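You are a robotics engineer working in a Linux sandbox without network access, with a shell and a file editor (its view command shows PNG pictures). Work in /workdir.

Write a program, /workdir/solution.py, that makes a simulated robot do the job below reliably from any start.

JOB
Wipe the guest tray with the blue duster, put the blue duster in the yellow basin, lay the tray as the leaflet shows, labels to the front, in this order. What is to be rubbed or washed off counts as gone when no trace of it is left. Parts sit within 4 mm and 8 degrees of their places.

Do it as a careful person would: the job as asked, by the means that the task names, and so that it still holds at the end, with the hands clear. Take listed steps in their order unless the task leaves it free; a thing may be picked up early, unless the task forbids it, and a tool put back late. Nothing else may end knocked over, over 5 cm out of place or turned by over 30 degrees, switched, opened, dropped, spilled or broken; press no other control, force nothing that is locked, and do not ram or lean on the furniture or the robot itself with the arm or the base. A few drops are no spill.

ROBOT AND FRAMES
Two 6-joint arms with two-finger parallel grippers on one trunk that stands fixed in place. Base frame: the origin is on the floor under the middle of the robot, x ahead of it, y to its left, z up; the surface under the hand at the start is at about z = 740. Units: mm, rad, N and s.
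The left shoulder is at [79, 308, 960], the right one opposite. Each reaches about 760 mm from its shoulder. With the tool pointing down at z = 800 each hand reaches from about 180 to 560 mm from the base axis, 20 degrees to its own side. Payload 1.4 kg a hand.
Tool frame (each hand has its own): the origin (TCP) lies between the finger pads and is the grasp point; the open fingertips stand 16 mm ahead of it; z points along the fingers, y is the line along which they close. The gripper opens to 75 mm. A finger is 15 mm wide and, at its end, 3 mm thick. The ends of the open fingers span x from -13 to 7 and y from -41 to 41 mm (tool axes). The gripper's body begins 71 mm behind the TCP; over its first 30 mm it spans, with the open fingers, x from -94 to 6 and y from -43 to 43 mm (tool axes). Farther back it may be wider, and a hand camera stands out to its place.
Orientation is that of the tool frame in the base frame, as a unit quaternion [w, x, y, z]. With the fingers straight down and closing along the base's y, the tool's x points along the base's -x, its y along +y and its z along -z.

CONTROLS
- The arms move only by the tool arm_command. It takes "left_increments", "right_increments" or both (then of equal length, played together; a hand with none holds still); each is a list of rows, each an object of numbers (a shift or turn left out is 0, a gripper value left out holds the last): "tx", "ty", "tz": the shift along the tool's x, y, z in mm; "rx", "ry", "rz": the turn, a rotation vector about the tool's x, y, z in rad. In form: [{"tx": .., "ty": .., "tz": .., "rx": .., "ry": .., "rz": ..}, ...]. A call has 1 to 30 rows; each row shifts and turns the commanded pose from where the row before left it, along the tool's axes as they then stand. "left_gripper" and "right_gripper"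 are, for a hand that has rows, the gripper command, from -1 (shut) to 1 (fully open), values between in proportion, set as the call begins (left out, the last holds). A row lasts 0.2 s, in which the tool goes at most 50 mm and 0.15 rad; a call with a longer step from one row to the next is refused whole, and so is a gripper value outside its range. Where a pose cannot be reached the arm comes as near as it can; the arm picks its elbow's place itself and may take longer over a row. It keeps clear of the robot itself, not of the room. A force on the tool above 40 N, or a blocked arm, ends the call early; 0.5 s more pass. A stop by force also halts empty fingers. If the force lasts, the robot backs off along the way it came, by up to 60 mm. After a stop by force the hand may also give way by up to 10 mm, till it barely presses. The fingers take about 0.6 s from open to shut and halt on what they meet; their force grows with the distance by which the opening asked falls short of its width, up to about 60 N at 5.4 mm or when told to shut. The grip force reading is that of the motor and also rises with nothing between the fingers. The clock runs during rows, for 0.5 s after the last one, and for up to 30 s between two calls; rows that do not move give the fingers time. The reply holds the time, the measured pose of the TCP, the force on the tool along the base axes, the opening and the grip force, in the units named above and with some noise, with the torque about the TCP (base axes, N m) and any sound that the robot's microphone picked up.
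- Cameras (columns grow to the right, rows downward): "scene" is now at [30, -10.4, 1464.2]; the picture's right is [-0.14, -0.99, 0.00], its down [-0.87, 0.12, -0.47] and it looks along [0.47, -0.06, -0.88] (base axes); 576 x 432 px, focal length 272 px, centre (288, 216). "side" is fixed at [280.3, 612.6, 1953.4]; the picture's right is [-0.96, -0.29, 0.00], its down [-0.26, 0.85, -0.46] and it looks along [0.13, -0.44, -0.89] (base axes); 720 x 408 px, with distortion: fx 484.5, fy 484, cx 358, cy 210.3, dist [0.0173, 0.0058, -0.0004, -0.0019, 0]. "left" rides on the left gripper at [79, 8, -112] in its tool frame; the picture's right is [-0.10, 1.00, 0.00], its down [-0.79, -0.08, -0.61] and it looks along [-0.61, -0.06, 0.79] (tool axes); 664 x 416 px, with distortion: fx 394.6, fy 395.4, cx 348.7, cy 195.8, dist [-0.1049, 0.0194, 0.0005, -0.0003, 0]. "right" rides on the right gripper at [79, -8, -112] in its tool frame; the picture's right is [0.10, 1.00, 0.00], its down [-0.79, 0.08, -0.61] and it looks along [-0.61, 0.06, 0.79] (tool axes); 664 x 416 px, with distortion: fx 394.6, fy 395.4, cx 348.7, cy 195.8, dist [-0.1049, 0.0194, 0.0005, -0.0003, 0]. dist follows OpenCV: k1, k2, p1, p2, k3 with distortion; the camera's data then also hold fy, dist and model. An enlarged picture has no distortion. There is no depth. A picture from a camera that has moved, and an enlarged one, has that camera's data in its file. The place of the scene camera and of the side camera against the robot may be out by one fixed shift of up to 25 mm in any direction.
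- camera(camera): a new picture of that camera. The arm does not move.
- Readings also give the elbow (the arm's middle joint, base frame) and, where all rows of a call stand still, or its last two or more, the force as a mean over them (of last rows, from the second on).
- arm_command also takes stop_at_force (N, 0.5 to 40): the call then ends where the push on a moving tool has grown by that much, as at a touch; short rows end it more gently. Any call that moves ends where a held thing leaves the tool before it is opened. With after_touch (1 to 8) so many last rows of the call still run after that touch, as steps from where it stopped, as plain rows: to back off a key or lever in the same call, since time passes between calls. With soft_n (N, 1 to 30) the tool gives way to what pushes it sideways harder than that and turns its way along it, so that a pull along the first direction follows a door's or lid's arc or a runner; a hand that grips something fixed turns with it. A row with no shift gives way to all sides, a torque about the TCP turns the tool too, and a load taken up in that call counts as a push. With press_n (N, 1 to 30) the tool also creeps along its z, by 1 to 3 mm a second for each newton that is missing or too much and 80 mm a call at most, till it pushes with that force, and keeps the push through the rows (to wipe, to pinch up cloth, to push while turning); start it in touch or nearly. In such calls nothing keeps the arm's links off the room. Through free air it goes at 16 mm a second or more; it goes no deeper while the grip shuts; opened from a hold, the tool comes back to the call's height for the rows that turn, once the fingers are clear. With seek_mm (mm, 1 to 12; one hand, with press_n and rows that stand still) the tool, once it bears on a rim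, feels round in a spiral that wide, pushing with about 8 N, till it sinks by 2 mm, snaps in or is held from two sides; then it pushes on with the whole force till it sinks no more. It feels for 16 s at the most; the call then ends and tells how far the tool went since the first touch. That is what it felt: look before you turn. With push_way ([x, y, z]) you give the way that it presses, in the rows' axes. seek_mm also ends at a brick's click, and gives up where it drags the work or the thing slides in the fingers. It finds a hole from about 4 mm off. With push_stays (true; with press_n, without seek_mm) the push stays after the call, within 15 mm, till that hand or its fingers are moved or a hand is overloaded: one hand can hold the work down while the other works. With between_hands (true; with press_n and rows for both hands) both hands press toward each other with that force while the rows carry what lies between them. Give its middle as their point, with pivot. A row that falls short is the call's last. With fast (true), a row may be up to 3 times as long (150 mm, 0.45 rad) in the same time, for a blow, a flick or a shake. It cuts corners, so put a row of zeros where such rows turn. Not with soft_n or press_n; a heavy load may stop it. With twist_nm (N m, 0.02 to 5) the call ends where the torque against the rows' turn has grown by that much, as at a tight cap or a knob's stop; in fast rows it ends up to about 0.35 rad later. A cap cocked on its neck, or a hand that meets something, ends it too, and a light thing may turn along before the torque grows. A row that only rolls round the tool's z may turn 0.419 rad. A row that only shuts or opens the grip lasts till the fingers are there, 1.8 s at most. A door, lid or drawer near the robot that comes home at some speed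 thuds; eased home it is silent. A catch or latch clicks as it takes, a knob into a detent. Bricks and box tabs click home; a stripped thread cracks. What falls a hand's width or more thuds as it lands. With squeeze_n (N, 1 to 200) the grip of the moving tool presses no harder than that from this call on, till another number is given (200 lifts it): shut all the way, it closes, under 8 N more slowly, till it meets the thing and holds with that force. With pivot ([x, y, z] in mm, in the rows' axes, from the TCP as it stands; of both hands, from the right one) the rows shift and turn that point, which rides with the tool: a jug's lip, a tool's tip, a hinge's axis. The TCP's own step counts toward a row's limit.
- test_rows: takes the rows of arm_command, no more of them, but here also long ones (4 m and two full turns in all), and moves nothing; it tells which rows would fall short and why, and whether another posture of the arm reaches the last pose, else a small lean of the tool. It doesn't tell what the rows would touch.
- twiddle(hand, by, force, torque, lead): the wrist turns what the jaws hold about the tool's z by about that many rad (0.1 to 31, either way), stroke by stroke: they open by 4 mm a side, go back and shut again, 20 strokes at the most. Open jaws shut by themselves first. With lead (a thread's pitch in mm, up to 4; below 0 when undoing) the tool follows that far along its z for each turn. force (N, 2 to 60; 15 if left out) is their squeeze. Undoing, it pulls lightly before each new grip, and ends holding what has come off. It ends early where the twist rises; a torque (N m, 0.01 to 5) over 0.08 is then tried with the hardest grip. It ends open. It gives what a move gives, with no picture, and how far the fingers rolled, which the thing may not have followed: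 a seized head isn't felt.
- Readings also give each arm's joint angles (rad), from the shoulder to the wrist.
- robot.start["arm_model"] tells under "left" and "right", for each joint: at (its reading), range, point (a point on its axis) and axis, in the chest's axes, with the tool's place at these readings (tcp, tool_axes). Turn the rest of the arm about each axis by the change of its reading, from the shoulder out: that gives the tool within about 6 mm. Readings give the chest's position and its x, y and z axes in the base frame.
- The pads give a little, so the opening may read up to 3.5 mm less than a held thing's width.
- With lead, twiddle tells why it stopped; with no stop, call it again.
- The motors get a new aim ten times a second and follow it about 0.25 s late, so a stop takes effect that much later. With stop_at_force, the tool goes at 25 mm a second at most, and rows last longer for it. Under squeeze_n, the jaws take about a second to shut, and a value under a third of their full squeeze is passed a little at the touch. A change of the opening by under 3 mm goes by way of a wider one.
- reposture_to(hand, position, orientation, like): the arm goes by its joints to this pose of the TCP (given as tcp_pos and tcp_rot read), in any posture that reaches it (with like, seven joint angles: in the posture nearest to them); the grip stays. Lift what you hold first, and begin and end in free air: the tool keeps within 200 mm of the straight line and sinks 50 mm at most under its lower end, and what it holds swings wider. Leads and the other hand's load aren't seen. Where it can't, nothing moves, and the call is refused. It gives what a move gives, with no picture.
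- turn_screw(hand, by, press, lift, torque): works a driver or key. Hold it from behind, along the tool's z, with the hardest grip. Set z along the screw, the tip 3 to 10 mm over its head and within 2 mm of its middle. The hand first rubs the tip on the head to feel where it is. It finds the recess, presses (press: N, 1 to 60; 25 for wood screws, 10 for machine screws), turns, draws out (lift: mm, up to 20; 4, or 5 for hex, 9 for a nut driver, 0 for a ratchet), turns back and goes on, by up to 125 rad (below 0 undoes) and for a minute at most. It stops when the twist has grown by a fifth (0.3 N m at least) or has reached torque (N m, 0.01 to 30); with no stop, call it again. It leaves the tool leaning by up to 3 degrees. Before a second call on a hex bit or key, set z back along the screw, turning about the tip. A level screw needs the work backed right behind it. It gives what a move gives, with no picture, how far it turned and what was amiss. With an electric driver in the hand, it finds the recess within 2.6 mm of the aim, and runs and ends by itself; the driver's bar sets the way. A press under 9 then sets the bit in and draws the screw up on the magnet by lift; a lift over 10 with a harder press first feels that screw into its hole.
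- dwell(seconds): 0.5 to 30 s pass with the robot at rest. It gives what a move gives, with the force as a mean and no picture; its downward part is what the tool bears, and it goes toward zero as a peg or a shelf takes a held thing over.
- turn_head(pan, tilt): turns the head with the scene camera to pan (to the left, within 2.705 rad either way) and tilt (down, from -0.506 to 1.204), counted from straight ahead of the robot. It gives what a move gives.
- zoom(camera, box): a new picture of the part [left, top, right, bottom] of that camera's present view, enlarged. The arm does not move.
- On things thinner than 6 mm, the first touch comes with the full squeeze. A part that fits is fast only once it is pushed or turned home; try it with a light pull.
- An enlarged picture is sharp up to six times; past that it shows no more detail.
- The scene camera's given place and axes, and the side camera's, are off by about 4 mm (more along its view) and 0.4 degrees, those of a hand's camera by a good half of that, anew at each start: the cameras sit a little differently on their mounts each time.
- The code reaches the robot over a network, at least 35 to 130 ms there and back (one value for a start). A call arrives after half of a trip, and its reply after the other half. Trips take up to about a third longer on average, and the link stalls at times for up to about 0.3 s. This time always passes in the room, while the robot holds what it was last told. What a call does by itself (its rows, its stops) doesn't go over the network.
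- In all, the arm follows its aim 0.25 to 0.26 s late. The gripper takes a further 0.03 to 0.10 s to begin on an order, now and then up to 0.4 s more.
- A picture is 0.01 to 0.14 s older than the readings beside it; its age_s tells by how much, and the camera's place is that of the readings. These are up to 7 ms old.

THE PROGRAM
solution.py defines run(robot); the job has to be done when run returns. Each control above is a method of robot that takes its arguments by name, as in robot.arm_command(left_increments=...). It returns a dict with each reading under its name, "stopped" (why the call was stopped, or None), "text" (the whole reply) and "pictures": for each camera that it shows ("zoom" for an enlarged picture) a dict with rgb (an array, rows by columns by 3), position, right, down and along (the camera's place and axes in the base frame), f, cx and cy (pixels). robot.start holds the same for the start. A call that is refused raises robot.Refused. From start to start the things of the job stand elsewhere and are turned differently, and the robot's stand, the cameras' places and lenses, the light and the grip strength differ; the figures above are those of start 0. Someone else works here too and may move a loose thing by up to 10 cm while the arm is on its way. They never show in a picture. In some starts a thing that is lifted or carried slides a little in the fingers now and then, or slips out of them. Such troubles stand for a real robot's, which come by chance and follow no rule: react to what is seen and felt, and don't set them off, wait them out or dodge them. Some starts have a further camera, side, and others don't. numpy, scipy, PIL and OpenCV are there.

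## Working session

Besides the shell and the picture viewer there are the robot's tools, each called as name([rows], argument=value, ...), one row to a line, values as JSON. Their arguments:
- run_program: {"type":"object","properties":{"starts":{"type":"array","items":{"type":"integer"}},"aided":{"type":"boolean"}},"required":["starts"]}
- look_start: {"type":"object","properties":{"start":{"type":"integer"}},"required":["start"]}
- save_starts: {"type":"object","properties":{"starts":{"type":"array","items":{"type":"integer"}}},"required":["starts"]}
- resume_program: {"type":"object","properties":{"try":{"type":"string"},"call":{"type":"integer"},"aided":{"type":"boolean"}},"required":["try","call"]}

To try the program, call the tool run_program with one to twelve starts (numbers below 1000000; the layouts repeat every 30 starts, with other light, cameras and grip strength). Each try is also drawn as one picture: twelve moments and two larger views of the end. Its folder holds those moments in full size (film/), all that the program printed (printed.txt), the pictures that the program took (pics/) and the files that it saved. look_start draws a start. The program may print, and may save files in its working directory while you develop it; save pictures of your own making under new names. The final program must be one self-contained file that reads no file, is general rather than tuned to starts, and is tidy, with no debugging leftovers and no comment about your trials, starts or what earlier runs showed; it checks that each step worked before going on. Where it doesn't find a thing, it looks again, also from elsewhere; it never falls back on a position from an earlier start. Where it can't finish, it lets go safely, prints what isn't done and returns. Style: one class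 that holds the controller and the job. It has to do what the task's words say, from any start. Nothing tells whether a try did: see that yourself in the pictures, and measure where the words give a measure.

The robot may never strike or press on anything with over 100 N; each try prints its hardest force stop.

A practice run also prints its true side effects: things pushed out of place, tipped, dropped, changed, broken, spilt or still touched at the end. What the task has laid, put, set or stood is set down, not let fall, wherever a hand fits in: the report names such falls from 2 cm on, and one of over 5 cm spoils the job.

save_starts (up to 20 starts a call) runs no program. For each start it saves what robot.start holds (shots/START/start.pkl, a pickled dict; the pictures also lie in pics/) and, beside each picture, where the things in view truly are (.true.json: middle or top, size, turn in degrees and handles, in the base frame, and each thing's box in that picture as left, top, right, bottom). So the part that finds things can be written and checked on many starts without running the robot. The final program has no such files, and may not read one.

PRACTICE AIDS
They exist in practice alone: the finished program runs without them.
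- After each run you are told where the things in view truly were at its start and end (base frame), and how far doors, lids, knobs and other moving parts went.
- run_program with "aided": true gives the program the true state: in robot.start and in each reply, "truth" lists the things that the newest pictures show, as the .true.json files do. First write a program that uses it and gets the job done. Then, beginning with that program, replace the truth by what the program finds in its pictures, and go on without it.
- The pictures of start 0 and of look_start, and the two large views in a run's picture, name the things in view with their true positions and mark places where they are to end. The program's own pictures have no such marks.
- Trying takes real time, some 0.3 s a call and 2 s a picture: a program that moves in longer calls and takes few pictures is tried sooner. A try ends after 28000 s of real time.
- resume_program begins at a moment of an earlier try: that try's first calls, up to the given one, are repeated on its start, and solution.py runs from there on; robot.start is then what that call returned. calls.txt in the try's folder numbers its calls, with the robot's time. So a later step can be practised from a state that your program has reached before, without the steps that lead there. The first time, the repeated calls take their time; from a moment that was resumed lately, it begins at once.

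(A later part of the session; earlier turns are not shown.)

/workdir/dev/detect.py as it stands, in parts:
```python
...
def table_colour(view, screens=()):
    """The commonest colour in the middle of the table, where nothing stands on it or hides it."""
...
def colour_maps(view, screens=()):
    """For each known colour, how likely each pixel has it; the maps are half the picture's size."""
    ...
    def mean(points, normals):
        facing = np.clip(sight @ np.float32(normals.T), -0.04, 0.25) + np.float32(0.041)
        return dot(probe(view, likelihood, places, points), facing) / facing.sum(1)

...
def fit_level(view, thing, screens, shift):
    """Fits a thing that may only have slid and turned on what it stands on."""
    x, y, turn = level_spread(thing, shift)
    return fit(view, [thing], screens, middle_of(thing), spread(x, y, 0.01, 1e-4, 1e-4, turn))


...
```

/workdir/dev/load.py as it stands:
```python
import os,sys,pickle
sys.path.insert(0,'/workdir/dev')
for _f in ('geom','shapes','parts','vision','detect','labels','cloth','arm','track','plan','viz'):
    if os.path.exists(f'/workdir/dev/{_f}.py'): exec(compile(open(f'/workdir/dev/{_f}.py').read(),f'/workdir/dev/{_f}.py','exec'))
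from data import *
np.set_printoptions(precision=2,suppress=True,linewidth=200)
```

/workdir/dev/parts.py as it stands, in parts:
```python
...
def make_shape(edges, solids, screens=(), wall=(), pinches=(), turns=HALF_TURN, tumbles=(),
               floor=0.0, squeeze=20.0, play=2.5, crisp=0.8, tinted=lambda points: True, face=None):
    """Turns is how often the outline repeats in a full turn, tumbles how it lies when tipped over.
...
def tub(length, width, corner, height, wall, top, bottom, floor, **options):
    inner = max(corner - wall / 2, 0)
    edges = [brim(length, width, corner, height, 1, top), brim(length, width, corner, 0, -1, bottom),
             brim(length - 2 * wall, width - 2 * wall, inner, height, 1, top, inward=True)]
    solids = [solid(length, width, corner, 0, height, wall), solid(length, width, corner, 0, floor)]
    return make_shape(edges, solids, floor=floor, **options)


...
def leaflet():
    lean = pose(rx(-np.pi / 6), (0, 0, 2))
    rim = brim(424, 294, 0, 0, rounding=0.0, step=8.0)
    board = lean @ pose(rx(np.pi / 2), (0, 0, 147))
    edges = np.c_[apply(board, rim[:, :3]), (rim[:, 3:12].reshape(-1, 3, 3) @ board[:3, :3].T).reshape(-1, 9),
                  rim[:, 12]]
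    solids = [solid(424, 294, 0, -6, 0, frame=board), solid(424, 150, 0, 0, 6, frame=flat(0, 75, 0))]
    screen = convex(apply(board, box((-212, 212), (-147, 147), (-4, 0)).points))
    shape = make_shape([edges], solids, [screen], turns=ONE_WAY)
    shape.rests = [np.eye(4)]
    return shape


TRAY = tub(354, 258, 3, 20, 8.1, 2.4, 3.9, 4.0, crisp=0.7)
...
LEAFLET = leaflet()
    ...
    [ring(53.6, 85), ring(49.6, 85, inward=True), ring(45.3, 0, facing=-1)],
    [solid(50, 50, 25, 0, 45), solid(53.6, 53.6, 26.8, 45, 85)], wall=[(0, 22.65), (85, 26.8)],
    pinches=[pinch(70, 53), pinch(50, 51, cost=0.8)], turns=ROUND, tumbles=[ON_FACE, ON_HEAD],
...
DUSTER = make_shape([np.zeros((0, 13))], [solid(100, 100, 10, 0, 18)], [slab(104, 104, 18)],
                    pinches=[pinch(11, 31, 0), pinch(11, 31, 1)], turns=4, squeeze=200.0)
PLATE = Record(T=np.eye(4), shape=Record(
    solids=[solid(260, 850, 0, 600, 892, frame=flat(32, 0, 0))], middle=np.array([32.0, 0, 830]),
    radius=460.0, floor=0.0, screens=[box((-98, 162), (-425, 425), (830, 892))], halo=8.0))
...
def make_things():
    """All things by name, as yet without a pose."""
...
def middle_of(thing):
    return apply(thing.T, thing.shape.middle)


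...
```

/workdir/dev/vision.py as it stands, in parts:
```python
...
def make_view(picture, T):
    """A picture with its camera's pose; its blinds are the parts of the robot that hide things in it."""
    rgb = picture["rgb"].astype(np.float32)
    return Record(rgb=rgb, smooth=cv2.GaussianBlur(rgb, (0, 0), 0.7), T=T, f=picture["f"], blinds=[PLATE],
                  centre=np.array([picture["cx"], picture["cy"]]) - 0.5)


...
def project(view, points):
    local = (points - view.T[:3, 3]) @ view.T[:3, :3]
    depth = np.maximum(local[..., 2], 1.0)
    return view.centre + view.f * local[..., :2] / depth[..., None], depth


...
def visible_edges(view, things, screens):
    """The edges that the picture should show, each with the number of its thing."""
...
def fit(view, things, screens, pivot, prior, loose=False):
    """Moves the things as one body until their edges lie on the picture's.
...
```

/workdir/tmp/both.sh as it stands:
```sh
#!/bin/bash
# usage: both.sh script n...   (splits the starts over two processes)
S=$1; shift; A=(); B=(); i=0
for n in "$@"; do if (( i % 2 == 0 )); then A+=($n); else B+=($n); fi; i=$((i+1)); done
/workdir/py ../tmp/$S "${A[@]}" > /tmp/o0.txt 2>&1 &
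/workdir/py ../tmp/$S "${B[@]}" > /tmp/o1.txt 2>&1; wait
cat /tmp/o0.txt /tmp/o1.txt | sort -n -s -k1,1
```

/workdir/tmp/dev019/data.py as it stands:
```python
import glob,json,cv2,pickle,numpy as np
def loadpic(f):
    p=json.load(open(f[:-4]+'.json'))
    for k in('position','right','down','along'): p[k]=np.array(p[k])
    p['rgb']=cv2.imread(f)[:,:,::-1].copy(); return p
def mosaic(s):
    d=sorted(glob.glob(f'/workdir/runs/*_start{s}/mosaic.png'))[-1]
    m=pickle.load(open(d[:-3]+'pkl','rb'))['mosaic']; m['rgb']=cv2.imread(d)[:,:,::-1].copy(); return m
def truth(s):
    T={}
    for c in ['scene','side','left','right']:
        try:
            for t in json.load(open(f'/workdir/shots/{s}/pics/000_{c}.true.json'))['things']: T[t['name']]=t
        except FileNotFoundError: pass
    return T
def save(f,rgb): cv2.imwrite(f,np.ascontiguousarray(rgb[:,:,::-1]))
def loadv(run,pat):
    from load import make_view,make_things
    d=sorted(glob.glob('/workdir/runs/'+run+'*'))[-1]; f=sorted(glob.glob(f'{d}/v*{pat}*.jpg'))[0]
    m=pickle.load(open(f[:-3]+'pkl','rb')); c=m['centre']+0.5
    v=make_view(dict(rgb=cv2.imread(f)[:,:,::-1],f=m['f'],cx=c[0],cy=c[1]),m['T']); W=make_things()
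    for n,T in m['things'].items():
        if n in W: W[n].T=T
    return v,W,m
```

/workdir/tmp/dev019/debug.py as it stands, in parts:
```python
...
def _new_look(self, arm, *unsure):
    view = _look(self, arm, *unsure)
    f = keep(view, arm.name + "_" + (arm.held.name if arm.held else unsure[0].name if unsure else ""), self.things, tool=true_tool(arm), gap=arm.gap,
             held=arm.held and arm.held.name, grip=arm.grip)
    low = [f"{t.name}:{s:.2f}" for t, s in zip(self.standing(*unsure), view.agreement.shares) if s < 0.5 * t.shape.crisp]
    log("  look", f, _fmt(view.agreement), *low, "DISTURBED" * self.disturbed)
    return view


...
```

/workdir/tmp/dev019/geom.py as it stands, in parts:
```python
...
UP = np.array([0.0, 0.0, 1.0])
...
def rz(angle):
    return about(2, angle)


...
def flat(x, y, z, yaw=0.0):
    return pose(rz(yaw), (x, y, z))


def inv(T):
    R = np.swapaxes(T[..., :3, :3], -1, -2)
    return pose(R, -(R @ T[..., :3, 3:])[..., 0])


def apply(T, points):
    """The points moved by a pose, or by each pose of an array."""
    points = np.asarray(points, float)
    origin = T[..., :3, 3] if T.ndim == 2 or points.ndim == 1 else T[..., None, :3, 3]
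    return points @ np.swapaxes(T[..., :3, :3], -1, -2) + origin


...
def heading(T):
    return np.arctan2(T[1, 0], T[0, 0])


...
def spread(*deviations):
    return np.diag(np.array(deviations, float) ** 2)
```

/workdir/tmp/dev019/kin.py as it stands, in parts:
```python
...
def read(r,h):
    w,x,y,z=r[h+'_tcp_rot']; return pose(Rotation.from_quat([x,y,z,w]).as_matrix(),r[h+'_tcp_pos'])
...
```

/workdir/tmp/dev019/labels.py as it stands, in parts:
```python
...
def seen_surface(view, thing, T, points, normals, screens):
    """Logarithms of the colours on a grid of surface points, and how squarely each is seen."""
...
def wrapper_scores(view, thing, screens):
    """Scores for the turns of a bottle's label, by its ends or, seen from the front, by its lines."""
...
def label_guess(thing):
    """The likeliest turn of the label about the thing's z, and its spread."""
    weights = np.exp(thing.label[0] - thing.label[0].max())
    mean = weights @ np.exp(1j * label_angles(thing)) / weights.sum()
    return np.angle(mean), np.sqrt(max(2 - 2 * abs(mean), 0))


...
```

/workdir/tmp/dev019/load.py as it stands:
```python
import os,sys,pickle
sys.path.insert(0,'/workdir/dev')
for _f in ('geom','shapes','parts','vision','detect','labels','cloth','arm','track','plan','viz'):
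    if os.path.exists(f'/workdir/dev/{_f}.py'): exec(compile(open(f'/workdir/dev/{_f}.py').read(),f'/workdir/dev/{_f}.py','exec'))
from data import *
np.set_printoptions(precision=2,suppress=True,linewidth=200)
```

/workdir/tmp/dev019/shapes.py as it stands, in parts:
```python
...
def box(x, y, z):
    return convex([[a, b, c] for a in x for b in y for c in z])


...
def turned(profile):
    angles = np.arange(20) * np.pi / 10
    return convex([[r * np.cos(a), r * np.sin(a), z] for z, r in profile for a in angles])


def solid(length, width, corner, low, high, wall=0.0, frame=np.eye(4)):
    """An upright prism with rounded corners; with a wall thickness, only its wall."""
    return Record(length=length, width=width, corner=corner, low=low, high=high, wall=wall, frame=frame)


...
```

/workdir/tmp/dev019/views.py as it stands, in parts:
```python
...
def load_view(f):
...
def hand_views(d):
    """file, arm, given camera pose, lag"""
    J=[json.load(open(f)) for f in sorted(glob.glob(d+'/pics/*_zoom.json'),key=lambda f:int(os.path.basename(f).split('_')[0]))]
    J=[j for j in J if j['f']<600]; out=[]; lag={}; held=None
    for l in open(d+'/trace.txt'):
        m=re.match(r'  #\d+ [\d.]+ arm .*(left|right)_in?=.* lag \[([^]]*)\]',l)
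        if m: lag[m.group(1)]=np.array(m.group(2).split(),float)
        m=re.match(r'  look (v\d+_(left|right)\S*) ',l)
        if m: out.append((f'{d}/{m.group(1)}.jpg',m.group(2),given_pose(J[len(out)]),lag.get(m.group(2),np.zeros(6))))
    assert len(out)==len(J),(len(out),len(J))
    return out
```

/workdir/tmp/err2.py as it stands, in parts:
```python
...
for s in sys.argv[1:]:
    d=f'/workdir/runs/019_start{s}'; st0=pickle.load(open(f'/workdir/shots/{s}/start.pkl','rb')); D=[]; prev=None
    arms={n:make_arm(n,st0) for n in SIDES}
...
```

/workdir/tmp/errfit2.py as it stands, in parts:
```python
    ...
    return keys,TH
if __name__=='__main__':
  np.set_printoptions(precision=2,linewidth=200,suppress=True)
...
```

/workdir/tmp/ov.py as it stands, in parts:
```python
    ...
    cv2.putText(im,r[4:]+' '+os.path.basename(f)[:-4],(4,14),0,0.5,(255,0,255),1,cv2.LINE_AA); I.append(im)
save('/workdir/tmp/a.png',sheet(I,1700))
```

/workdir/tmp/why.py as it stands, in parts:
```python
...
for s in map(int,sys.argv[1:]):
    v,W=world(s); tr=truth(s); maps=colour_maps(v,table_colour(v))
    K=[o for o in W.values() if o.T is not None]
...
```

```bash
cd /workdir; python3 - <<'E'
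s=open('tmp/det.py').read()
s=s.replace("colour_maps(v,table_colour(v))","colour_maps(v)").replace("t.name!='leaflet']","t.name not in ('leaflet','duster')]").replace("if o.T is None],*compare(s,W),'weak',[(o.name,np.round(o.info,2).tolist()) for o in W.values() if o.T is not None and len(o.info)>1 and o.info[0]<0.85]","if o.T is None and o.name!='duster'],*compare(s,W)").replace("np.round(t,1)","round(sum(t))")
open('tmp/det.py','w').write(s)
E
cat > tmp/j1.py <<'E'
from views import *
for s in sys.argv[1:]:
  d=f'/workdir/runs/019_start{s}'; prev=False; n=0
  for l in open(d+'/trace.txt'):
    m=re.match(r'  look (\S+) .*',l)
    if not m: continue
    dis='DISTURBED' in l
    if dis and not prev and n<5:
        n+=1
        v,W,meta,st=load_view(f'{d}/{m.group(1)}.jpg'); st=[t for t in st if t.shape is not LEAFLET and t.shape is not DUSTER]
        for t in st: t.doubt=0.3 if t.shape is TRAY else 2.0
        pivot=v.T[:3,3]+220*v.T[:3,2]; t0=time.time()
        r=fit(v,st,v.screens,pivot,spread(2,2,2,.006,.006,.006),True); t1=time.time()
        print(s,m.group(1)[:4],l[l.index('<'):].split()[1],l[l.index('>')+1:].strip()[:-9],'=> %.2f %.1fs'%(r.support,t1-t0),[(t.name,round(o.support,2),o.count,(o.T-t.T)[:2,3].round(1).tolist()) for t,o in zip(st,r.each) if o.count>45 and (o.support<0.55*t.shape.crisp or t.name+':' in l)])
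    prev=dis
E
tmp/both.sh j1.py 1 2 6 8 9 12 | sed 's/np.float64//g'; tmp/both.sh det.py $(seq 0 29) | cut -c1-200
```

```text
1 v033 0.50 front cover:0.18  => 0.53 0.1s [('tray', (0.37), np.int64(119), [0.0, -0.0]), ('front cover', (0.23), np.int64(65), [0.7, -0.2])]
1 v040 0.50 leaflet:0.13  => 0.54 0.1s [('bottle stand', (0.36), np.int64(130), [2.0, 0.2])]
1 v052 0.52 leaflet:0.18 back cover:0.22  => 0.59 0.1s [('back cover', (0.23), np.int64(63), [0.2, -0.3])]
1 v055 0.53 back cover:0.14 front cover:0.20  => 0.56 0.1s [('back cover', (0.14), np.int64(63), [0.3, 0.4]), ('front cover', (0.21), np.int64(68), [-0.4, 0.5])]
1 v058 0.48 leaflet:0.25 back cover:0.17 front cover:0.06  => 0.51 0.1s [('back cover', (0.18), np.int64(63), [0.1, -0.5]), ('front cover', (0.05), np.int64(68), [-0.1, -0.0])]
2 v056 0.63 carton rack:0.14  => 0.80 0.1s [('carton rack', (0.87), np.int64(121), [-1.3, 1.3])]
2 v191 0.58 vanity kit:0.26 conditioner:0.15  => 0.78 0.1s [('vanity kit', (0.8), np.int64(68), [0.9, -2.0]), ('conditioner', (0.68), np.int64(76), [2.0, -0.6])]
2 v198 0.56 vanity kit:0.13 conditioner:0.10  => 0.78 0.1s [('vanity kit', (0.79), np.int64(68), [0.9, -2.1]), ('conditioner', (0.68), np.int64(77), [2.1, -0.6])]
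2 v210 0.62 bottle stand:0.17  => 0.81 0.1s [('bottle stand', (0.9), np.int64(77), [-0.6, 1.6])]
2 v278 0.59 carton rack:0.17  => 0.84 0.1s [('carton rack', (0.89), np.int64(66), [-1.3, -0.4])]
6 v033 0.47 bottle stand:0.10  => 0.57 0.1s [('bottle stand', (0.22), np.int64(117), [-3.9, -0.5])]
6 v099 0.63 vanity kit:0.17  => 0.72 0.1s [('vanity kit', (0.82), np.int64(67), [2.6, 0.6]), ('back glass', (0.25), np.int64(113), [0.7, -0.2])]
6 v233 0.45 tray:0.14 vanity kit:0.29  => 0.62 0.1s [('tray', (0.29), np.int64(103), [-0.1, 0.1]), ('vanity kit', (0.74), np.int64(56), [1.1, -1.8])]
6 v236 0.49 vanity kit:0.20 shower cap:0.12  => 0.66 0.1s [('vanity kit', (0.72), np.int64(57), [1.2, -1.9]), ('shower cap', (0.76), np.int64(52), [-0.9, -3.0])]
6 v246 0.47 tray:0.17 vanity kit:0.23  => 0.61 0.1s [('tray', (0.26), np.int64(99), [-0.1, 0.1]), ('vanity kit', (0.75), np.int64(52), [1.4, -1.1])]
8 v053 0.53 leaflet:0.11 back cover:0.39  => 0.62 0.2s []
8 v089 0.56 dental kit:0.09  => 0.75 0.2s [('dental kit', (0.76), np.int64(88), [1.4, -1.8])]
8 v108 0.56 conditioner:0.19  => 0.78 0.1s [('conditioner', (0.76), np.int64(84), [1.8, 2.8])]
8 v111 0.57 conditioner:0.15  => 0.76 0.1s [('conditioner', (0.7), np.int64(85), [-0.1, -2.9])]
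8 v263 0.59 back coaster:0.14  => 0.61 0.1s [('back coaster', (0.33), np.int64(48), [1.8, 0.0])]
9 v058 0.58 carton rack:0.14  => 0.70 0.1s [('carton rack', (0.88), np.int64(124), [1.8, -0.1])]
9 v063 0.63 vanity kit:0.11  => 0.76 0.1s [('vanity kit', (0.8), np.int64(68), [-1.4, 1.5])]
9 v076 0.45 soap dish:0.26 front glass:0.12 back cover:0.27 front cover:0.29  => 0.54 0.1s [('soap dish', (0.41), np.int64(166), [-2.1, 2.8]), ('front glass', (0.27), np.int64(137), [1.1, -3.5]), ('back cover', (0.28), np.int64(74), [-2.2, 2.0]), ('front cover', (0.42), np.int64(73), [-1.6, 0.9])]
9 v080 0.51 basin:0.28 back cover:0.08 front cover:0.22  => 0.57 0.1s [('back cover', (0.18), np.int64(52), [0.2, 0.6]), ('front cover', (0.41), np.int64(70), [0.3, -0.2])]
9 v083 0.51 back cover:0.12 front cover:0.27  => 0.57 0.1s [('back cover', (0.2), np.int64(62), [0.5, 0.9]), ('front cover', (0.41), np.int64(71), [0.2, -0.3])]
12 v178 0.57 bottle stand:0.16  => 0.68 0.1s []
12 v182 0.58 dental kit:0.28 shampoo:0.19  => 0.74 0.1s [('dental kit', (0.72), np.int64(78), [1.9, -0.5]), ('shampoo', (0.79), np.int64(63), [-0.4, -2.1])]
12 v189 0.57 shampoo:0.16  => 0.68 0.1s [('shampoo', (0.77), np.int64(70), [-3.0, -2.1])]
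12 v198 0.57 dental kit:0.13 shampoo:0.31  => 0.77 0.1s [('dental kit', (0.73), np.int64(64), [1.7, 0.8]), ('shampoo', (0.82), np.int64(68), [-1.2, -1.9])]
12 v296 0.57 front cover:0.17  => 0.70 0.1s [('front cover', (0.71), np.int64(47), [-0.3, -4.5])]
0 3 missing [] shift [3. 0.] scale 0.9998 rms 0.3 []
1 4 missing [] shift [5. 2.] scale 1.0007 rms 1.2 [('soap dish', 4.1, 0)]
2 3 missing [] shift [8. 5.] scale 1.0004 rms 0.5 []
3 4 missing [] shift [-4. -4.] scale 1.0006 rms 0.7 []
4 3 missing [] shift [-1. -4.] scale 0.9998 rms 0.4 []
5 4 missing [] shift [-2.  4.] scale 1.0003 rms 0.4 []
6 3 missing [] shift [2. 9.] scale 1.0000 rms 0.5 []
7 3 missing [] shift [-5.  4.] scale 0.9998 rms 0.4 []
8 4 missing [] shift [-4. -9.] scale 1.0005 rms 0.6 []
9 4 missing [] shift [ 1. -1.] scale 1.0007 rms 0.5 []
10 3 missing [] shift [4. 3.] scale 1.0002 rms 0.4 []
11 3 missing [] shift [-3.  4.] scale 1.0007 rms 0.5 []
12 3 missing ['shampoo'] shift [-2.  7.] scale 1.0009 rms 1.0 [('soap dish', 3.2, 0)]
13 3 missing [] shift [-4. -6.] scale 1.0002 rms 0.4 []
14 4 missing [] shift [8. 7.] scale 1.0007 rms 0.6 []
15 3 missing [] shift [8. 4.] scale 1.0008 rms 0.5 []
16 4 missing [] shift [ 1. -4.] scale 1.0007 rms 1.0 [('soap dish', 3.4, 1)]
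17 4 missing [] shift [-1. -5.] scale 1.0006 rms 0.6 []
18 3 missing [] shift [2. 5.] scale 1.0003 rms 0.5 []
19 4 missing [] shift [ 0. -4.] scale 1.0008 rms 1.0 [('soap dish', 3.3, 0)]
20 3 missing [] shift [5. 6.] scale 1.0001 rms 0.3 []
21 4 missing [] shift [6. 4.] scale 1.0007 rms 1.1 [('soap dish', 3.5, 0)]
22 4 missing ['shampoo', 'body lotion'] shift [3. 2.] scale 1.0002 rms 0.5 []
23 4 missing [] shift [-4.  0.] scale 1.0000 rms 0.5 []
24 3 missing [] shift [ 0. -6.] scale 0.9998 rms 0.5 []
25 4 missing ['leaflet'] shift [-4. -2.] scale 1.0014 rms 0.9 [('soap dish', 2.9, 0)]
26 5 missing ['vanity kit'] shift [  2. -10.] scale 1.0000 rms 0.4 []
27 4 missing [] shift [4. 2.] scale 1.0005 rms 0.9 [('soap dish', 2.9, 0)]
28 6 missing [] shift [-9. -7.] scale 1.0013 rms 0.7 []
29 5 missing ['dental kit', 'conditioner'] shift [-0.  5.] scale 1.0006 rms 1.0 [('soap dish', 3.2, 0)]
```

```bash
cd /workdir; cat tmp/ov.py dev/viz.py; cat > tmp/crop.py <<'E'
# crop.py RUN start:NNN:name[:scale] ... : crops round a thing, raw beside overlay
from views import *
run=sys.argv[1]; tiles=[]
for a in sys.argv[2:]:
    s,n,name,*k=a.split(':'); f=glob.glob(f'/workdir/runs/{run}_start{s}/v{int(n):03d}_*.jpg')[0]
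    v,W,m,st=load_view(f); t=[t for t in W.values() if name.replace('_',' ') in t.name][0]
    px,dp=project(v,middle_of(t)); r=int((float(k[0]) if k else 1.4)*t.shape.radius*v.f/dp); S=300/(2*r)
    M=np.array([[S,0,150-S*px[0]],[0,S,150-S*px[1]]]); im=cv2.warpAffine(v.rgb,M,(300,300),flags=cv2.INTER_CUBIC).clip(0,255).astype(np.uint8); ov=im.copy()
    T=[x for x in W.values() if x.T is not None and x.shape is not DUSTER]; e=visible_edges(v,T,T+v.blinds)
    for p in e.pixels@M[:,:2].T+M[:,2]: cv2.circle(ov,tuple(np.rint(p).astype(int).tolist()),1,(255,0,0),-1)
    cv2.putText(im,a,(3,12),0,.4,(255,0,0)); tiles.append(np.hstack([im,ov]))
if len(tiles)%2: tiles.append(0*tiles[0])
cv2.imwrite('/workdir/tmp/a.png',np.vstack([np.hstack(tiles[k:k+2]) for k in range(0,len(tiles),2)])[:,:,::-1])
E
./py ../tmp/crop.py 019 1:55:back_cover 1:58:front_cover 9:83:back_cover 6:33:stand
```

```text
# usage: ov.py run scale pat...  overlay model on saved views
from load import *
run=sys.argv[1]; s=float(sys.argv[2]); I=[]
for p in sys.argv[3:]:
    r=run
    if ':' in p: r,p=run+'_start'+p.split(':')[0],p.split(':')[1]
    d=f'/workdir/runs/{r}'; f=sorted(glob.glob(f'{d}/v*{p}*.jpg'))[0]
    m=pickle.load(open(f[:-3]+'pkl','rb')); c=m['centre']+0.5
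    v=make_view(dict(rgb=cv2.imread(f)[:,:,::-1],f=m['f'],cx=c[0],cy=c[1]),m['T']); W=make_things()
    for n,T in m['things'].items(): W[n].T=T
    if m.get('held'): W[m['held']].T=m['tool']@m['grip']
    th=[t for t in W.values() if t.T is not None]
    sc=th+([Record(T=m['tool'],shape=hand_shape(m['gap']))] if 'tool' in m else [])
    im=(255*(v.rgb/255)**0.75).astype('u1'); e=visible_edges(v,th,sc)
    im=cv2.resize(im,None,fx=s,fy=s,interpolation=cv2.INTER_CUBIC if s>1 else cv2.INTER_AREA)
    for u in e.pixels:
        c=((u+0.5)*s-0.5)*16; cv2.circle(im,(int(c[0]),int(c[1])),12,(255,0,0),-1,cv2.LINE_AA,4)
    cv2.putText(im,r[4:]+' '+os.path.basename(f)[:-4],(4,14),0,0.5,(255,0,255),1,cv2.LINE_AA); I.append(im)
save('/workdir/tmp/a.png',sheet(I,1700))
def draw(view,things,screens=None,s=2,crop=None,gamma=0.7,col=(255,0,0)):
    im=(255*(view.rgb/255)**gamma).astype('u1'); e=visible_edges(view,things,things if screens is None else screens)
    x0=y0=0
    if crop:
        x0,y0=np.maximum(e.pixels.min(0)-crop,0).astype(int); x1,y1=(e.pixels.max(0)+crop).astype(int); im=im[y0:y1,x0:x1]
    im=cv2.resize(im,None,fx=s,fy=s,interpolation=cv2.INTER_CUBIC)
    for u in e.pixels:
        c=((u-[x0,y0]+0.5)*s-0.5)*16; cv2.circle(im,(int(c[0]),int(c[1])),16,col,-1,cv2.LINE_AA,4)
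    return im
def sheet(I,w=1600):
    R=[];row=[]
    for i in I:
        if row and sum(x.shape[1] for x in row)+i.shape[1]>w: R.append(row);row=[]
        row.append(i)
    R.append(row); O=[]
    W=max(sum(x.shape[1] for x in r) for r in R)
    for r in R:
        h=max(x.shape[0] for x in r); o=np.zeros((h,W,3),'u1'); x0=0
        for x in r: o[:x.shape[0],x0:x0+x.shape[1]]=x; x0+=x.shape[1]
        O.append(o)
    return np.vstack(O)
```

View /workdir/tmp/a.png

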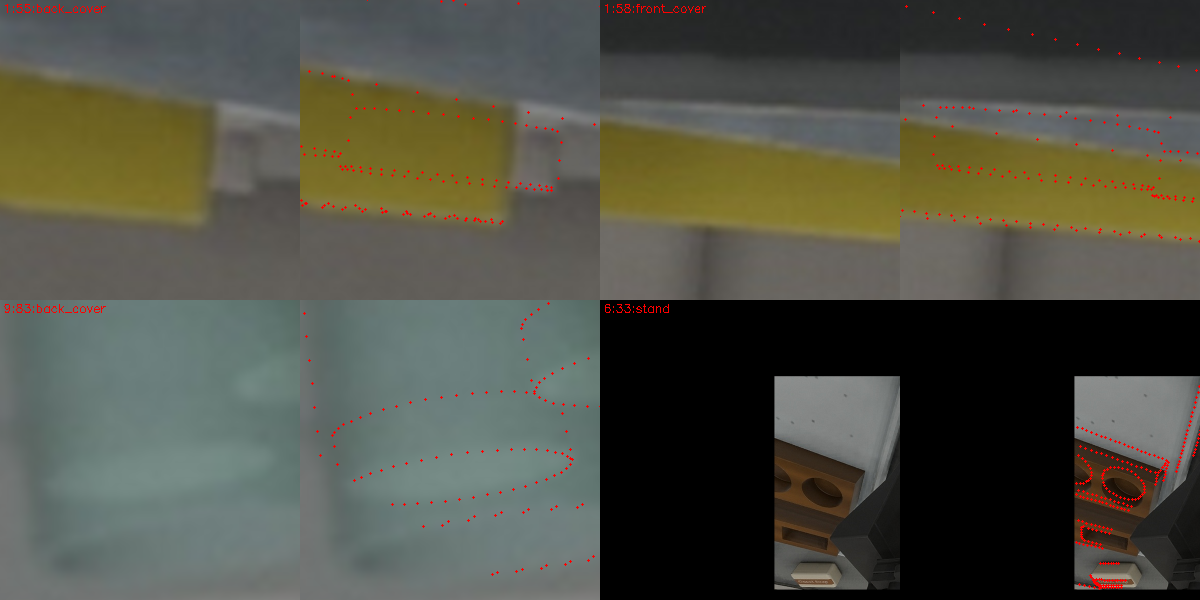

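```bash
cd /workdir; python3 - <<'E'
p='dev/parts.py'; s=open(p).read()
s=s.replace('''    return make_shape(edges, solids, floor=floor, **options)
''','''    x, y = length / 2, width / 2
    walls = [box(*(sign * np.array(spans)), (bottom / 2, height - top / 2)) for sign in (-1, 1)
             for spans in (((corner / 2 - x, x - corner / 2), (y - wall, y)), ((x - wall, x), (corner / 2 - y, y - corner / 2)))]
    return make_shape(edges, solids, walls, floor=floor, **options)
''')
s=s.replace('''solid(53.6, 53.6, 26.8, 45, 85)], wall=[(0, 22.65), (85, 26.8)],''','''solid(53.6, 53.6, 26.8, 45, 85)], [turned([(0, 22), (84, 26)])],
    wall=[(0, 22.65), (85, 26.8)],''')
open(p,'w').write(s)
E
cat > tmp/leaf2.py <<'E'
from load import *
for s in map(int,sys.argv[1:]):
    T,D=pickle.load(open(f'/workdir/tmp/w{s}.pkl','rb')); v=make_view(mosaic(s),T); W=make_things(); L=W['leaflet']
    for n,x in D.items(): W[n].T=x[0]
    if L.T is None:
        L.T=flat(*np.mean([pickle.load(open(f'/workdir/tmp/w{k}.pkl','rb'))[1]['leaflet'][0][:3,3] for k in (0,2,3)],0),-np.pi/2); 
    sc=[t for t in W.values() if t.T is not None]+[PLATE]
    a=fit_level(v,L,sc,4.); r=fit(v,[L],sc,L.T[:3,3],spread(4,4,3,.001,.06,.02))
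    print(s,L.T[:2,3].round(),round(np.degrees(heading(L.T))),'%.2f %.2f'%(a.support,r.support),r.count,r.step[:3].round(1),(r.step[3:]*1000).round(),[ (k,t.get('size')) for k,t in truth(s).items() if 'leaf' in k or 'card' in k])
E
tmp/both.sh leaf2.py $(seq 0 29)
```

```text
0 [680. -14.] -92 0.55 0.84 174 [4.5 0.  6.4] [-0. 11.  1.] []
1 [681. 162.] -89 0.58 0.85 167 [ 4.9 -0.1  5.9] [-0.  8.  5.] []
2 [647.  34.] -82 0.53 0.85 178 [ 4.6 -0.3  6.2] [ 0. 12.  2.] []
3 [678. -36.] -90 0.52 0.84 171 [ 5.7 -0.6  5.5] [ 0. 10.  0.] []
4 [677. -18.] -87 0.55 0.85 178 [ 4.6 -0.2  6.3] [ 0. 11.  1.] []
5 [684.  39.] -91 0.57 0.84 178 [ 5.2 -0.1  5.9] [-0.  9.  3.] []
6 [ 629. -112.] -89 0.56 0.85 178 [4.6 0.  6.2] [ 0. 12. -1.] []
7 [674. -29.] -91 0.55 0.86 175 [ 4.9 -0.3  6.1] [ 0. 10. -1.] []
8 [714.  97.] -92 0.58 0.82 178 [ 4.5 -0.1  6.5] [-0. 10.  1.] []
9 [652.  11.] -95 0.52 0.85 173 [ 5.2 -0.9  5.8] [-0. 10. -1.] []
10 [675.  82.] -77 0.52 0.83 172 [4.6 1.3 6.2] [-0. 10.  4.] []
11 [627. -65.] -92 0.51 0.89 171 [ 5.1 -1.1  5.8] [ 0. 10. -0.] []
12 [573.  65.] -89 0.57 0.84 171 [ 4.8 -0.1  5.8] [-0.  6.  3.] []
13 [689.   5.] -92 0.53 0.83 178 [ 5.2 -0.9  5.9] [-0. 12. -0.] []
14 [626.  96.] -87 0.53 0.84 167 [4.9 0.4 6. ] [-0.  8.  2.] []
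15 [709.  -4.] -90 0.51 0.85 167 [ 4.6 -0.1  5.9] [-0. 12.  5.] []
16 [654.  78.] -86 0.55 0.84 173 [4.8 0.  6.1] [-0. 10.  4.] []
17 [694.  54.] -88 0.54 0.82 175 [ 4.5 -0.1  6.5] [-0. 12.  1.] []
18 [620. -42.] -84 0.52 0.86 178 [4.6 0.5 6.1] [ 0. 10.  2.] []
19 [706.  25.] -91 0.53 0.84 171 [5.3 0.4 5.9] [-0. 11.  2.] []
20 [613. -68.] -80 0.54 0.84 178 [4.9 0.7 5.9] [0. 7. 1.] []
21 [665. 202.] -90 0.58 0.85 178 [ 5.2 -0.   5.5] [-1.  7.  6.] []
22 [651. 233.] -98 0.59 0.88 178 [-2.9  0.1  5.7] [ -1.   6. -11.] []
23 [649.   7.] -91 0.50 0.87 163 [ 4.7 -0.6  6.2] [-0. 10. -0.] []
24 [661.  85.] -83 0.55 0.86 178 [5.1 0.4 5.9] [-0. 11.  3.] []
25 [668.  -6.] -90 0.09 0.12 166 [2.5 5.4 2.8] [ -0. -27.  24.] []
26 [606.  59.] -91 0.56 0.89 177 [ 4.6 -0.4  5.9] [-0.  9.  5.] []
27 [592. -38.] -100 0.65 0.87 178 [ 4.7 -0.9  6.8] [-0.  4.  0.] []
28 [668.  89.] -92 0.57 0.84 174 [ 5.5 -0.1  5.4] [-0.  7.  3.] []
29 [566.  96.] -90 0.54 0.89 168 [ 4.6 -0.2  5.8] [-0.  8.  4.] []
```

```bash
cd /workdir; sed -i 's/    lean = pose(rx(-np.pi \/ 6), (0, 0, 2))/    lean = pose(rx(-0.533), (0, 0, 8))/' dev/parts.py
cat > tmp/lab5.py <<'E'
# collects unwrapped-label evidence for bottles that still stand where they started
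from views import *
from det import NAME
for s in sys.argv[1:]:
    d=f'/workdir/runs/019_start{s}'; tr={NAME[n]:t for n,t in truth(int(s)).items() if n in NAME}; out=[]; first={}; prev=None
    for f in sorted(glob.glob(d+'/v*.jpg')):
        m=pickle.load(open(f[:-3]+'pkl','rb'))
        names=[]
        for n in ('shampoo','conditioner','shower gel','body lotion'):
            T=m['things'].get(n)
            if T is None or n not in tr: continue
            first.setdefault(n,T)
            if first[n] is not None and m.get('held')!=n and np.linalg.norm(T[:2,3]-first[n][:2,3])<6: names.append(n)
            else: first[n]=None
        if not names or prev is not None and np.abs(prev-m['T']).max()<8 : continue
        prev=m['T']; v,W,m,st=load_view(f); st=[t for t in st if t.shape is not LEAFLET and t.shape is not DUSTER]
        for t in st: t.doubt=0.3 if t.shape is TRAY else 1.5
        r=fit(v,st,v.screens,v.T[:3,3]+220*v.T[:3,2],spread(2,2,2,.006,.006,.006) if v.f<600 else spread(.1,.1,.1,1e-4,1e-4,1e-4),True); v.T=inv(r.motion)@v.T
        for t,o in zip(st,r.each): t.T=o.T
        for t,o in zip(st,r.each):
            if t.name in names and o.count>25 and o.support>0.45:
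                T=flat(*t.T[:3,3],np.radians(tr[t.name]['yaw'])); px,dp=project(v,middle_of(t)); k=int(70*v.f/dp); x0,y0=np.maximum(px-k,0).astype(int)
                ang=np.arange(180)*np.pi/90; H=np.arange(10,72); N=np.broadcast_to(-rz(ang)[:,:,1],(len(H),180,3))
                logs,facing=seen_surface(v,t,T,17.5*N+H[:,None,None]*UP,N,v.screens); t.T=T
                out.append(dict(s=int(s),f=f,name=t.name,colour=t.colour,eye=apply(inv(T),v.T[:3,3]),focal=v.f,logs=logs.astype('f2'),facing=facing.astype('f2'),sup=o.support,count=o.count,old=wrapper_scores(v,t,v.screens)[0]))
    pickle.dump(out,open(f'/workdir/tmp/lab5_{s}.pkl','wb')); print(s,len(out),flush=True)
E
tmp/both.sh lab5.py 0 1 2 3 4 5 6 7 8 9 10 12 | tr '\n' ';'
cat > tmp/lab6.py <<'E'
from load import *
D=sum([pickle.load(open(f,'rb')) for f in sorted(glob.glob('/workdir/tmp/lab5_*.pkl'))],[])
for d in D:
    e=d['eye']-[0,0,43]; d['dist']=np.linalg.norm(e); d['el']=np.degrees(np.arcsin(e[2]/d['dist'])); d['az']=np.degrees(np.arctan2(e[0],-e[1]))
def report(key):
    for d in D:
        g,sp=label_guess(Record(label=np.array([d[key]]*2))); d['err']=np.degrees(g); d['sp']=np.degrees(sp)
    for head in (0,1):
      for lo,hi in ((0,30),(30,45),(45,60),(60,90)):
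        row=''
        for a0,a1 in ((0,25),(25,60),(60,115),(115,180)):
            S=[d for d in D if (d['focal']>600)==head and lo<=d['el']<hi and a0<=abs(d['az'])<a1]; K=np.array([d['err'] for d in S if d['sp']<5.1])
            row+=f" | {len(K):3d}/{len(S):3d} "+(f"med{np.median(abs(K)):4.1f} >5:{(abs(K)>5).sum():2d} >15:{(abs(K)>15).sum():2d}" if len(K) else ' '*20)
        print('head' if head else 'hand',lo,row)
if __name__=='__main__': report('old')
E
./py ../tmp/lab6.py
```

```text
0 109;1 185;2 77;3 52;4 76;5 73;6 140;7 95;8 115;9 71;10 69;12 58;hand 0  |  10/ 16 med 1.2 >5: 0 >15: 0 |  27/ 46 med 1.7 >5: 1 >15: 0 |  16/ 35 med 2.0 >5: 0 >15: 0 |   0/ 88                     
hand 30  |  27/ 35 med 1.0 >5: 0 >15: 0 |  44/ 50 med 1.0 >5: 0 >15: 0 |  63/ 93 med 0.8 >5: 0 >15: 0 |   0/ 77                     
hand 45  |  23/ 28 med 0.5 >5: 0 >15: 0 |  44/ 49 med 0.6 >5: 0 >15: 0 |  33/ 57 med 0.8 >5: 0 >15: 0 |   0/ 54                     
hand 60  |   1/ 13 med 0.5 >5: 0 >15: 0 |   9/ 17 med 1.2 >5: 0 >15: 0 |  30/ 67 med 0.8 >5: 0 >15: 0 |   0/ 41                     
head 0  |   0/  0                      |   0/  0                      |   0/  0                      |   0/  0                     
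head 30  |   7/  7 med 0.4 >5: 0 >15: 0 |   2/  2 med 1.4 >5: 0 >15: 0 |  27/ 33 med 1.0 >5: 0 >15: 0 |   0/ 29                     
head 45  |  43/ 47 med 0.7 >5: 0 >15: 0 |  28/ 29 med 0.9 >5: 0 >15: 0 |  28/ 52 med 0.6 >5: 0 >15: 0 |   0/114                     
head 60  |   0/  0                      |   8/ 21 med 0.3 >5: 0 >15: 0 |   2/  2 med 5.4 >5: 1 >15: 0 |   0/  8                     
```

```bash
cd /workdir; python3 - <<'E'
import json
t=json.load(open('shots/3/pics/000_scene.true.json'))
print(type(t)); L=t if isinstance(t,list) else t
print(str(t)[:1500])
E
cat dev/data.py | head -30
```

```text
<class 'dict'>
{'time_s': 0.0, 'things': [{'name': 'blue duster', 'centre': [365.0, -349.0, 750.0], 'corners': [[414.0, -398.0, 745.0], [417.0, -300.0, 756.0], [312.0, -305.0, 751.0], [315.0, -397.0, 762.0]], 'top_z': 762.0, 'box': [389, 191, 424, 223]}, {'name': 'guest tray', 'centre': [416.0, 19.0, 750.0], 'size': [354.0, 258.0, 20.0], 'yaw': -87.0, 'tilt': 0, 'foot_top_z': [740.0, 760.0], 'box': [239, 149, 349, 222]}, {'name': 'basin', 'top': [365.0, -349.0, 744.0], 'size': [184.0, 164.0], 'yaw': -88.0}, {'name': 'teak bottle stand', 'centre': [263.0, 324.0, 752.0], 'size': [192.0, 52.0, 24.0], 'yaw': 81.0, 'tilt': 0, 'foot_top_z': [740.0, 764.0], 'box': [164, 200, 228, 231]}, {'name': 'shampoo miniature', 'centre': [587.0, 522.0, 787.0], 'size': [35.0, 35.0, 95.0], 'yaw': -40.0, 'tilt': 0, 'foot_top_z': [740.0, 835.0], 'box': [152, 111, 173, 137]}, {'name': 'conditioner miniature', 'centre': [785.0, 308.0, 787.0], 'size': [35.0, 35.0, 95.0], 'yaw': 16.0, 'tilt': 0, 'foot_top_z': [740.0, 835.0], 'box': [225, 76, 238, 102]}, {'name': 'shower gel miniature', 'centre': [485.0, 303.0, 787.0], 'size': [35.0, 35.0, 95.0], 'yaw': -78.0, 'tilt': 0, 'foot_top_z': [740.0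, 835.0], 'box': [208, 141, 224, 164]}, {'name': 'body lotion miniature', 'centre': [285.0, 512.0, 787.0], 'size': [35.0, 35.0, 95.0], 'yaw': 29.0, 'tilt': 0, 'foot_top_z': [740.0, 835.0], 'box': [122, 188, 150, 209]}, {'name': 'teak carton rack', 'centre': [602.0, 308.0, 755.0], 'size': [192.0, 40.0, 30.0], 'yaw': -88.0, 'tilt': 0
import glob,json,cv2,pickle,numpy as np
def loadpic(f):
    p=json.load(open(f[:-4]+'.json'))
    for k in('position','right','down','along'): p[k]=np.array(p[k])
    p['rgb']=cv2.imread(f)[:,:,::-1].copy(); return p
def mosaic(s):
    d=sorted(glob.glob(f'/workdir/runs/*_start{s}/mosaic.png'))[-1]
    m=pickle.load(open(d[:-3]+'pkl','rb'))['mosaic']; m['rgb']=cv2.imread(d)[:,:,::-1].copy(); return m
def truth(s):
    T={}
    for c in ['scene','side','left','right']:
        try:
            for t in json.load(open(f'/workdir/shots/{s}/pics/000_{c}.true.json'))['things']: T[t['name']]=t
        except FileNotFoundError: pass
    return T
def save(f,rgb): cv2.imwrite(f,np.ascontiguousarray(rgb[:,:,::-1]))
def loadv(run,pat):
    from load import make_view,make_things
    d=sorted(glob.glob('/workdir/runs/'+run+'*'))[-1]; f=sorted(glob.glob(f'{d}/v*{pat}*.jpg'))[0]
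    m=pickle.load(open(f[:-3]+'pkl','rb')); c=m['centre']+0.5
    v=make_view(dict(rgb=cv2.imread(f)[:,:,::-1],f=m['f'],cx=c[0],cy=c[1]),m['T']); W=make_things()
    for n,T in m['things'].items():
        if n in W: W[n].T=T
    return v,W,m
```

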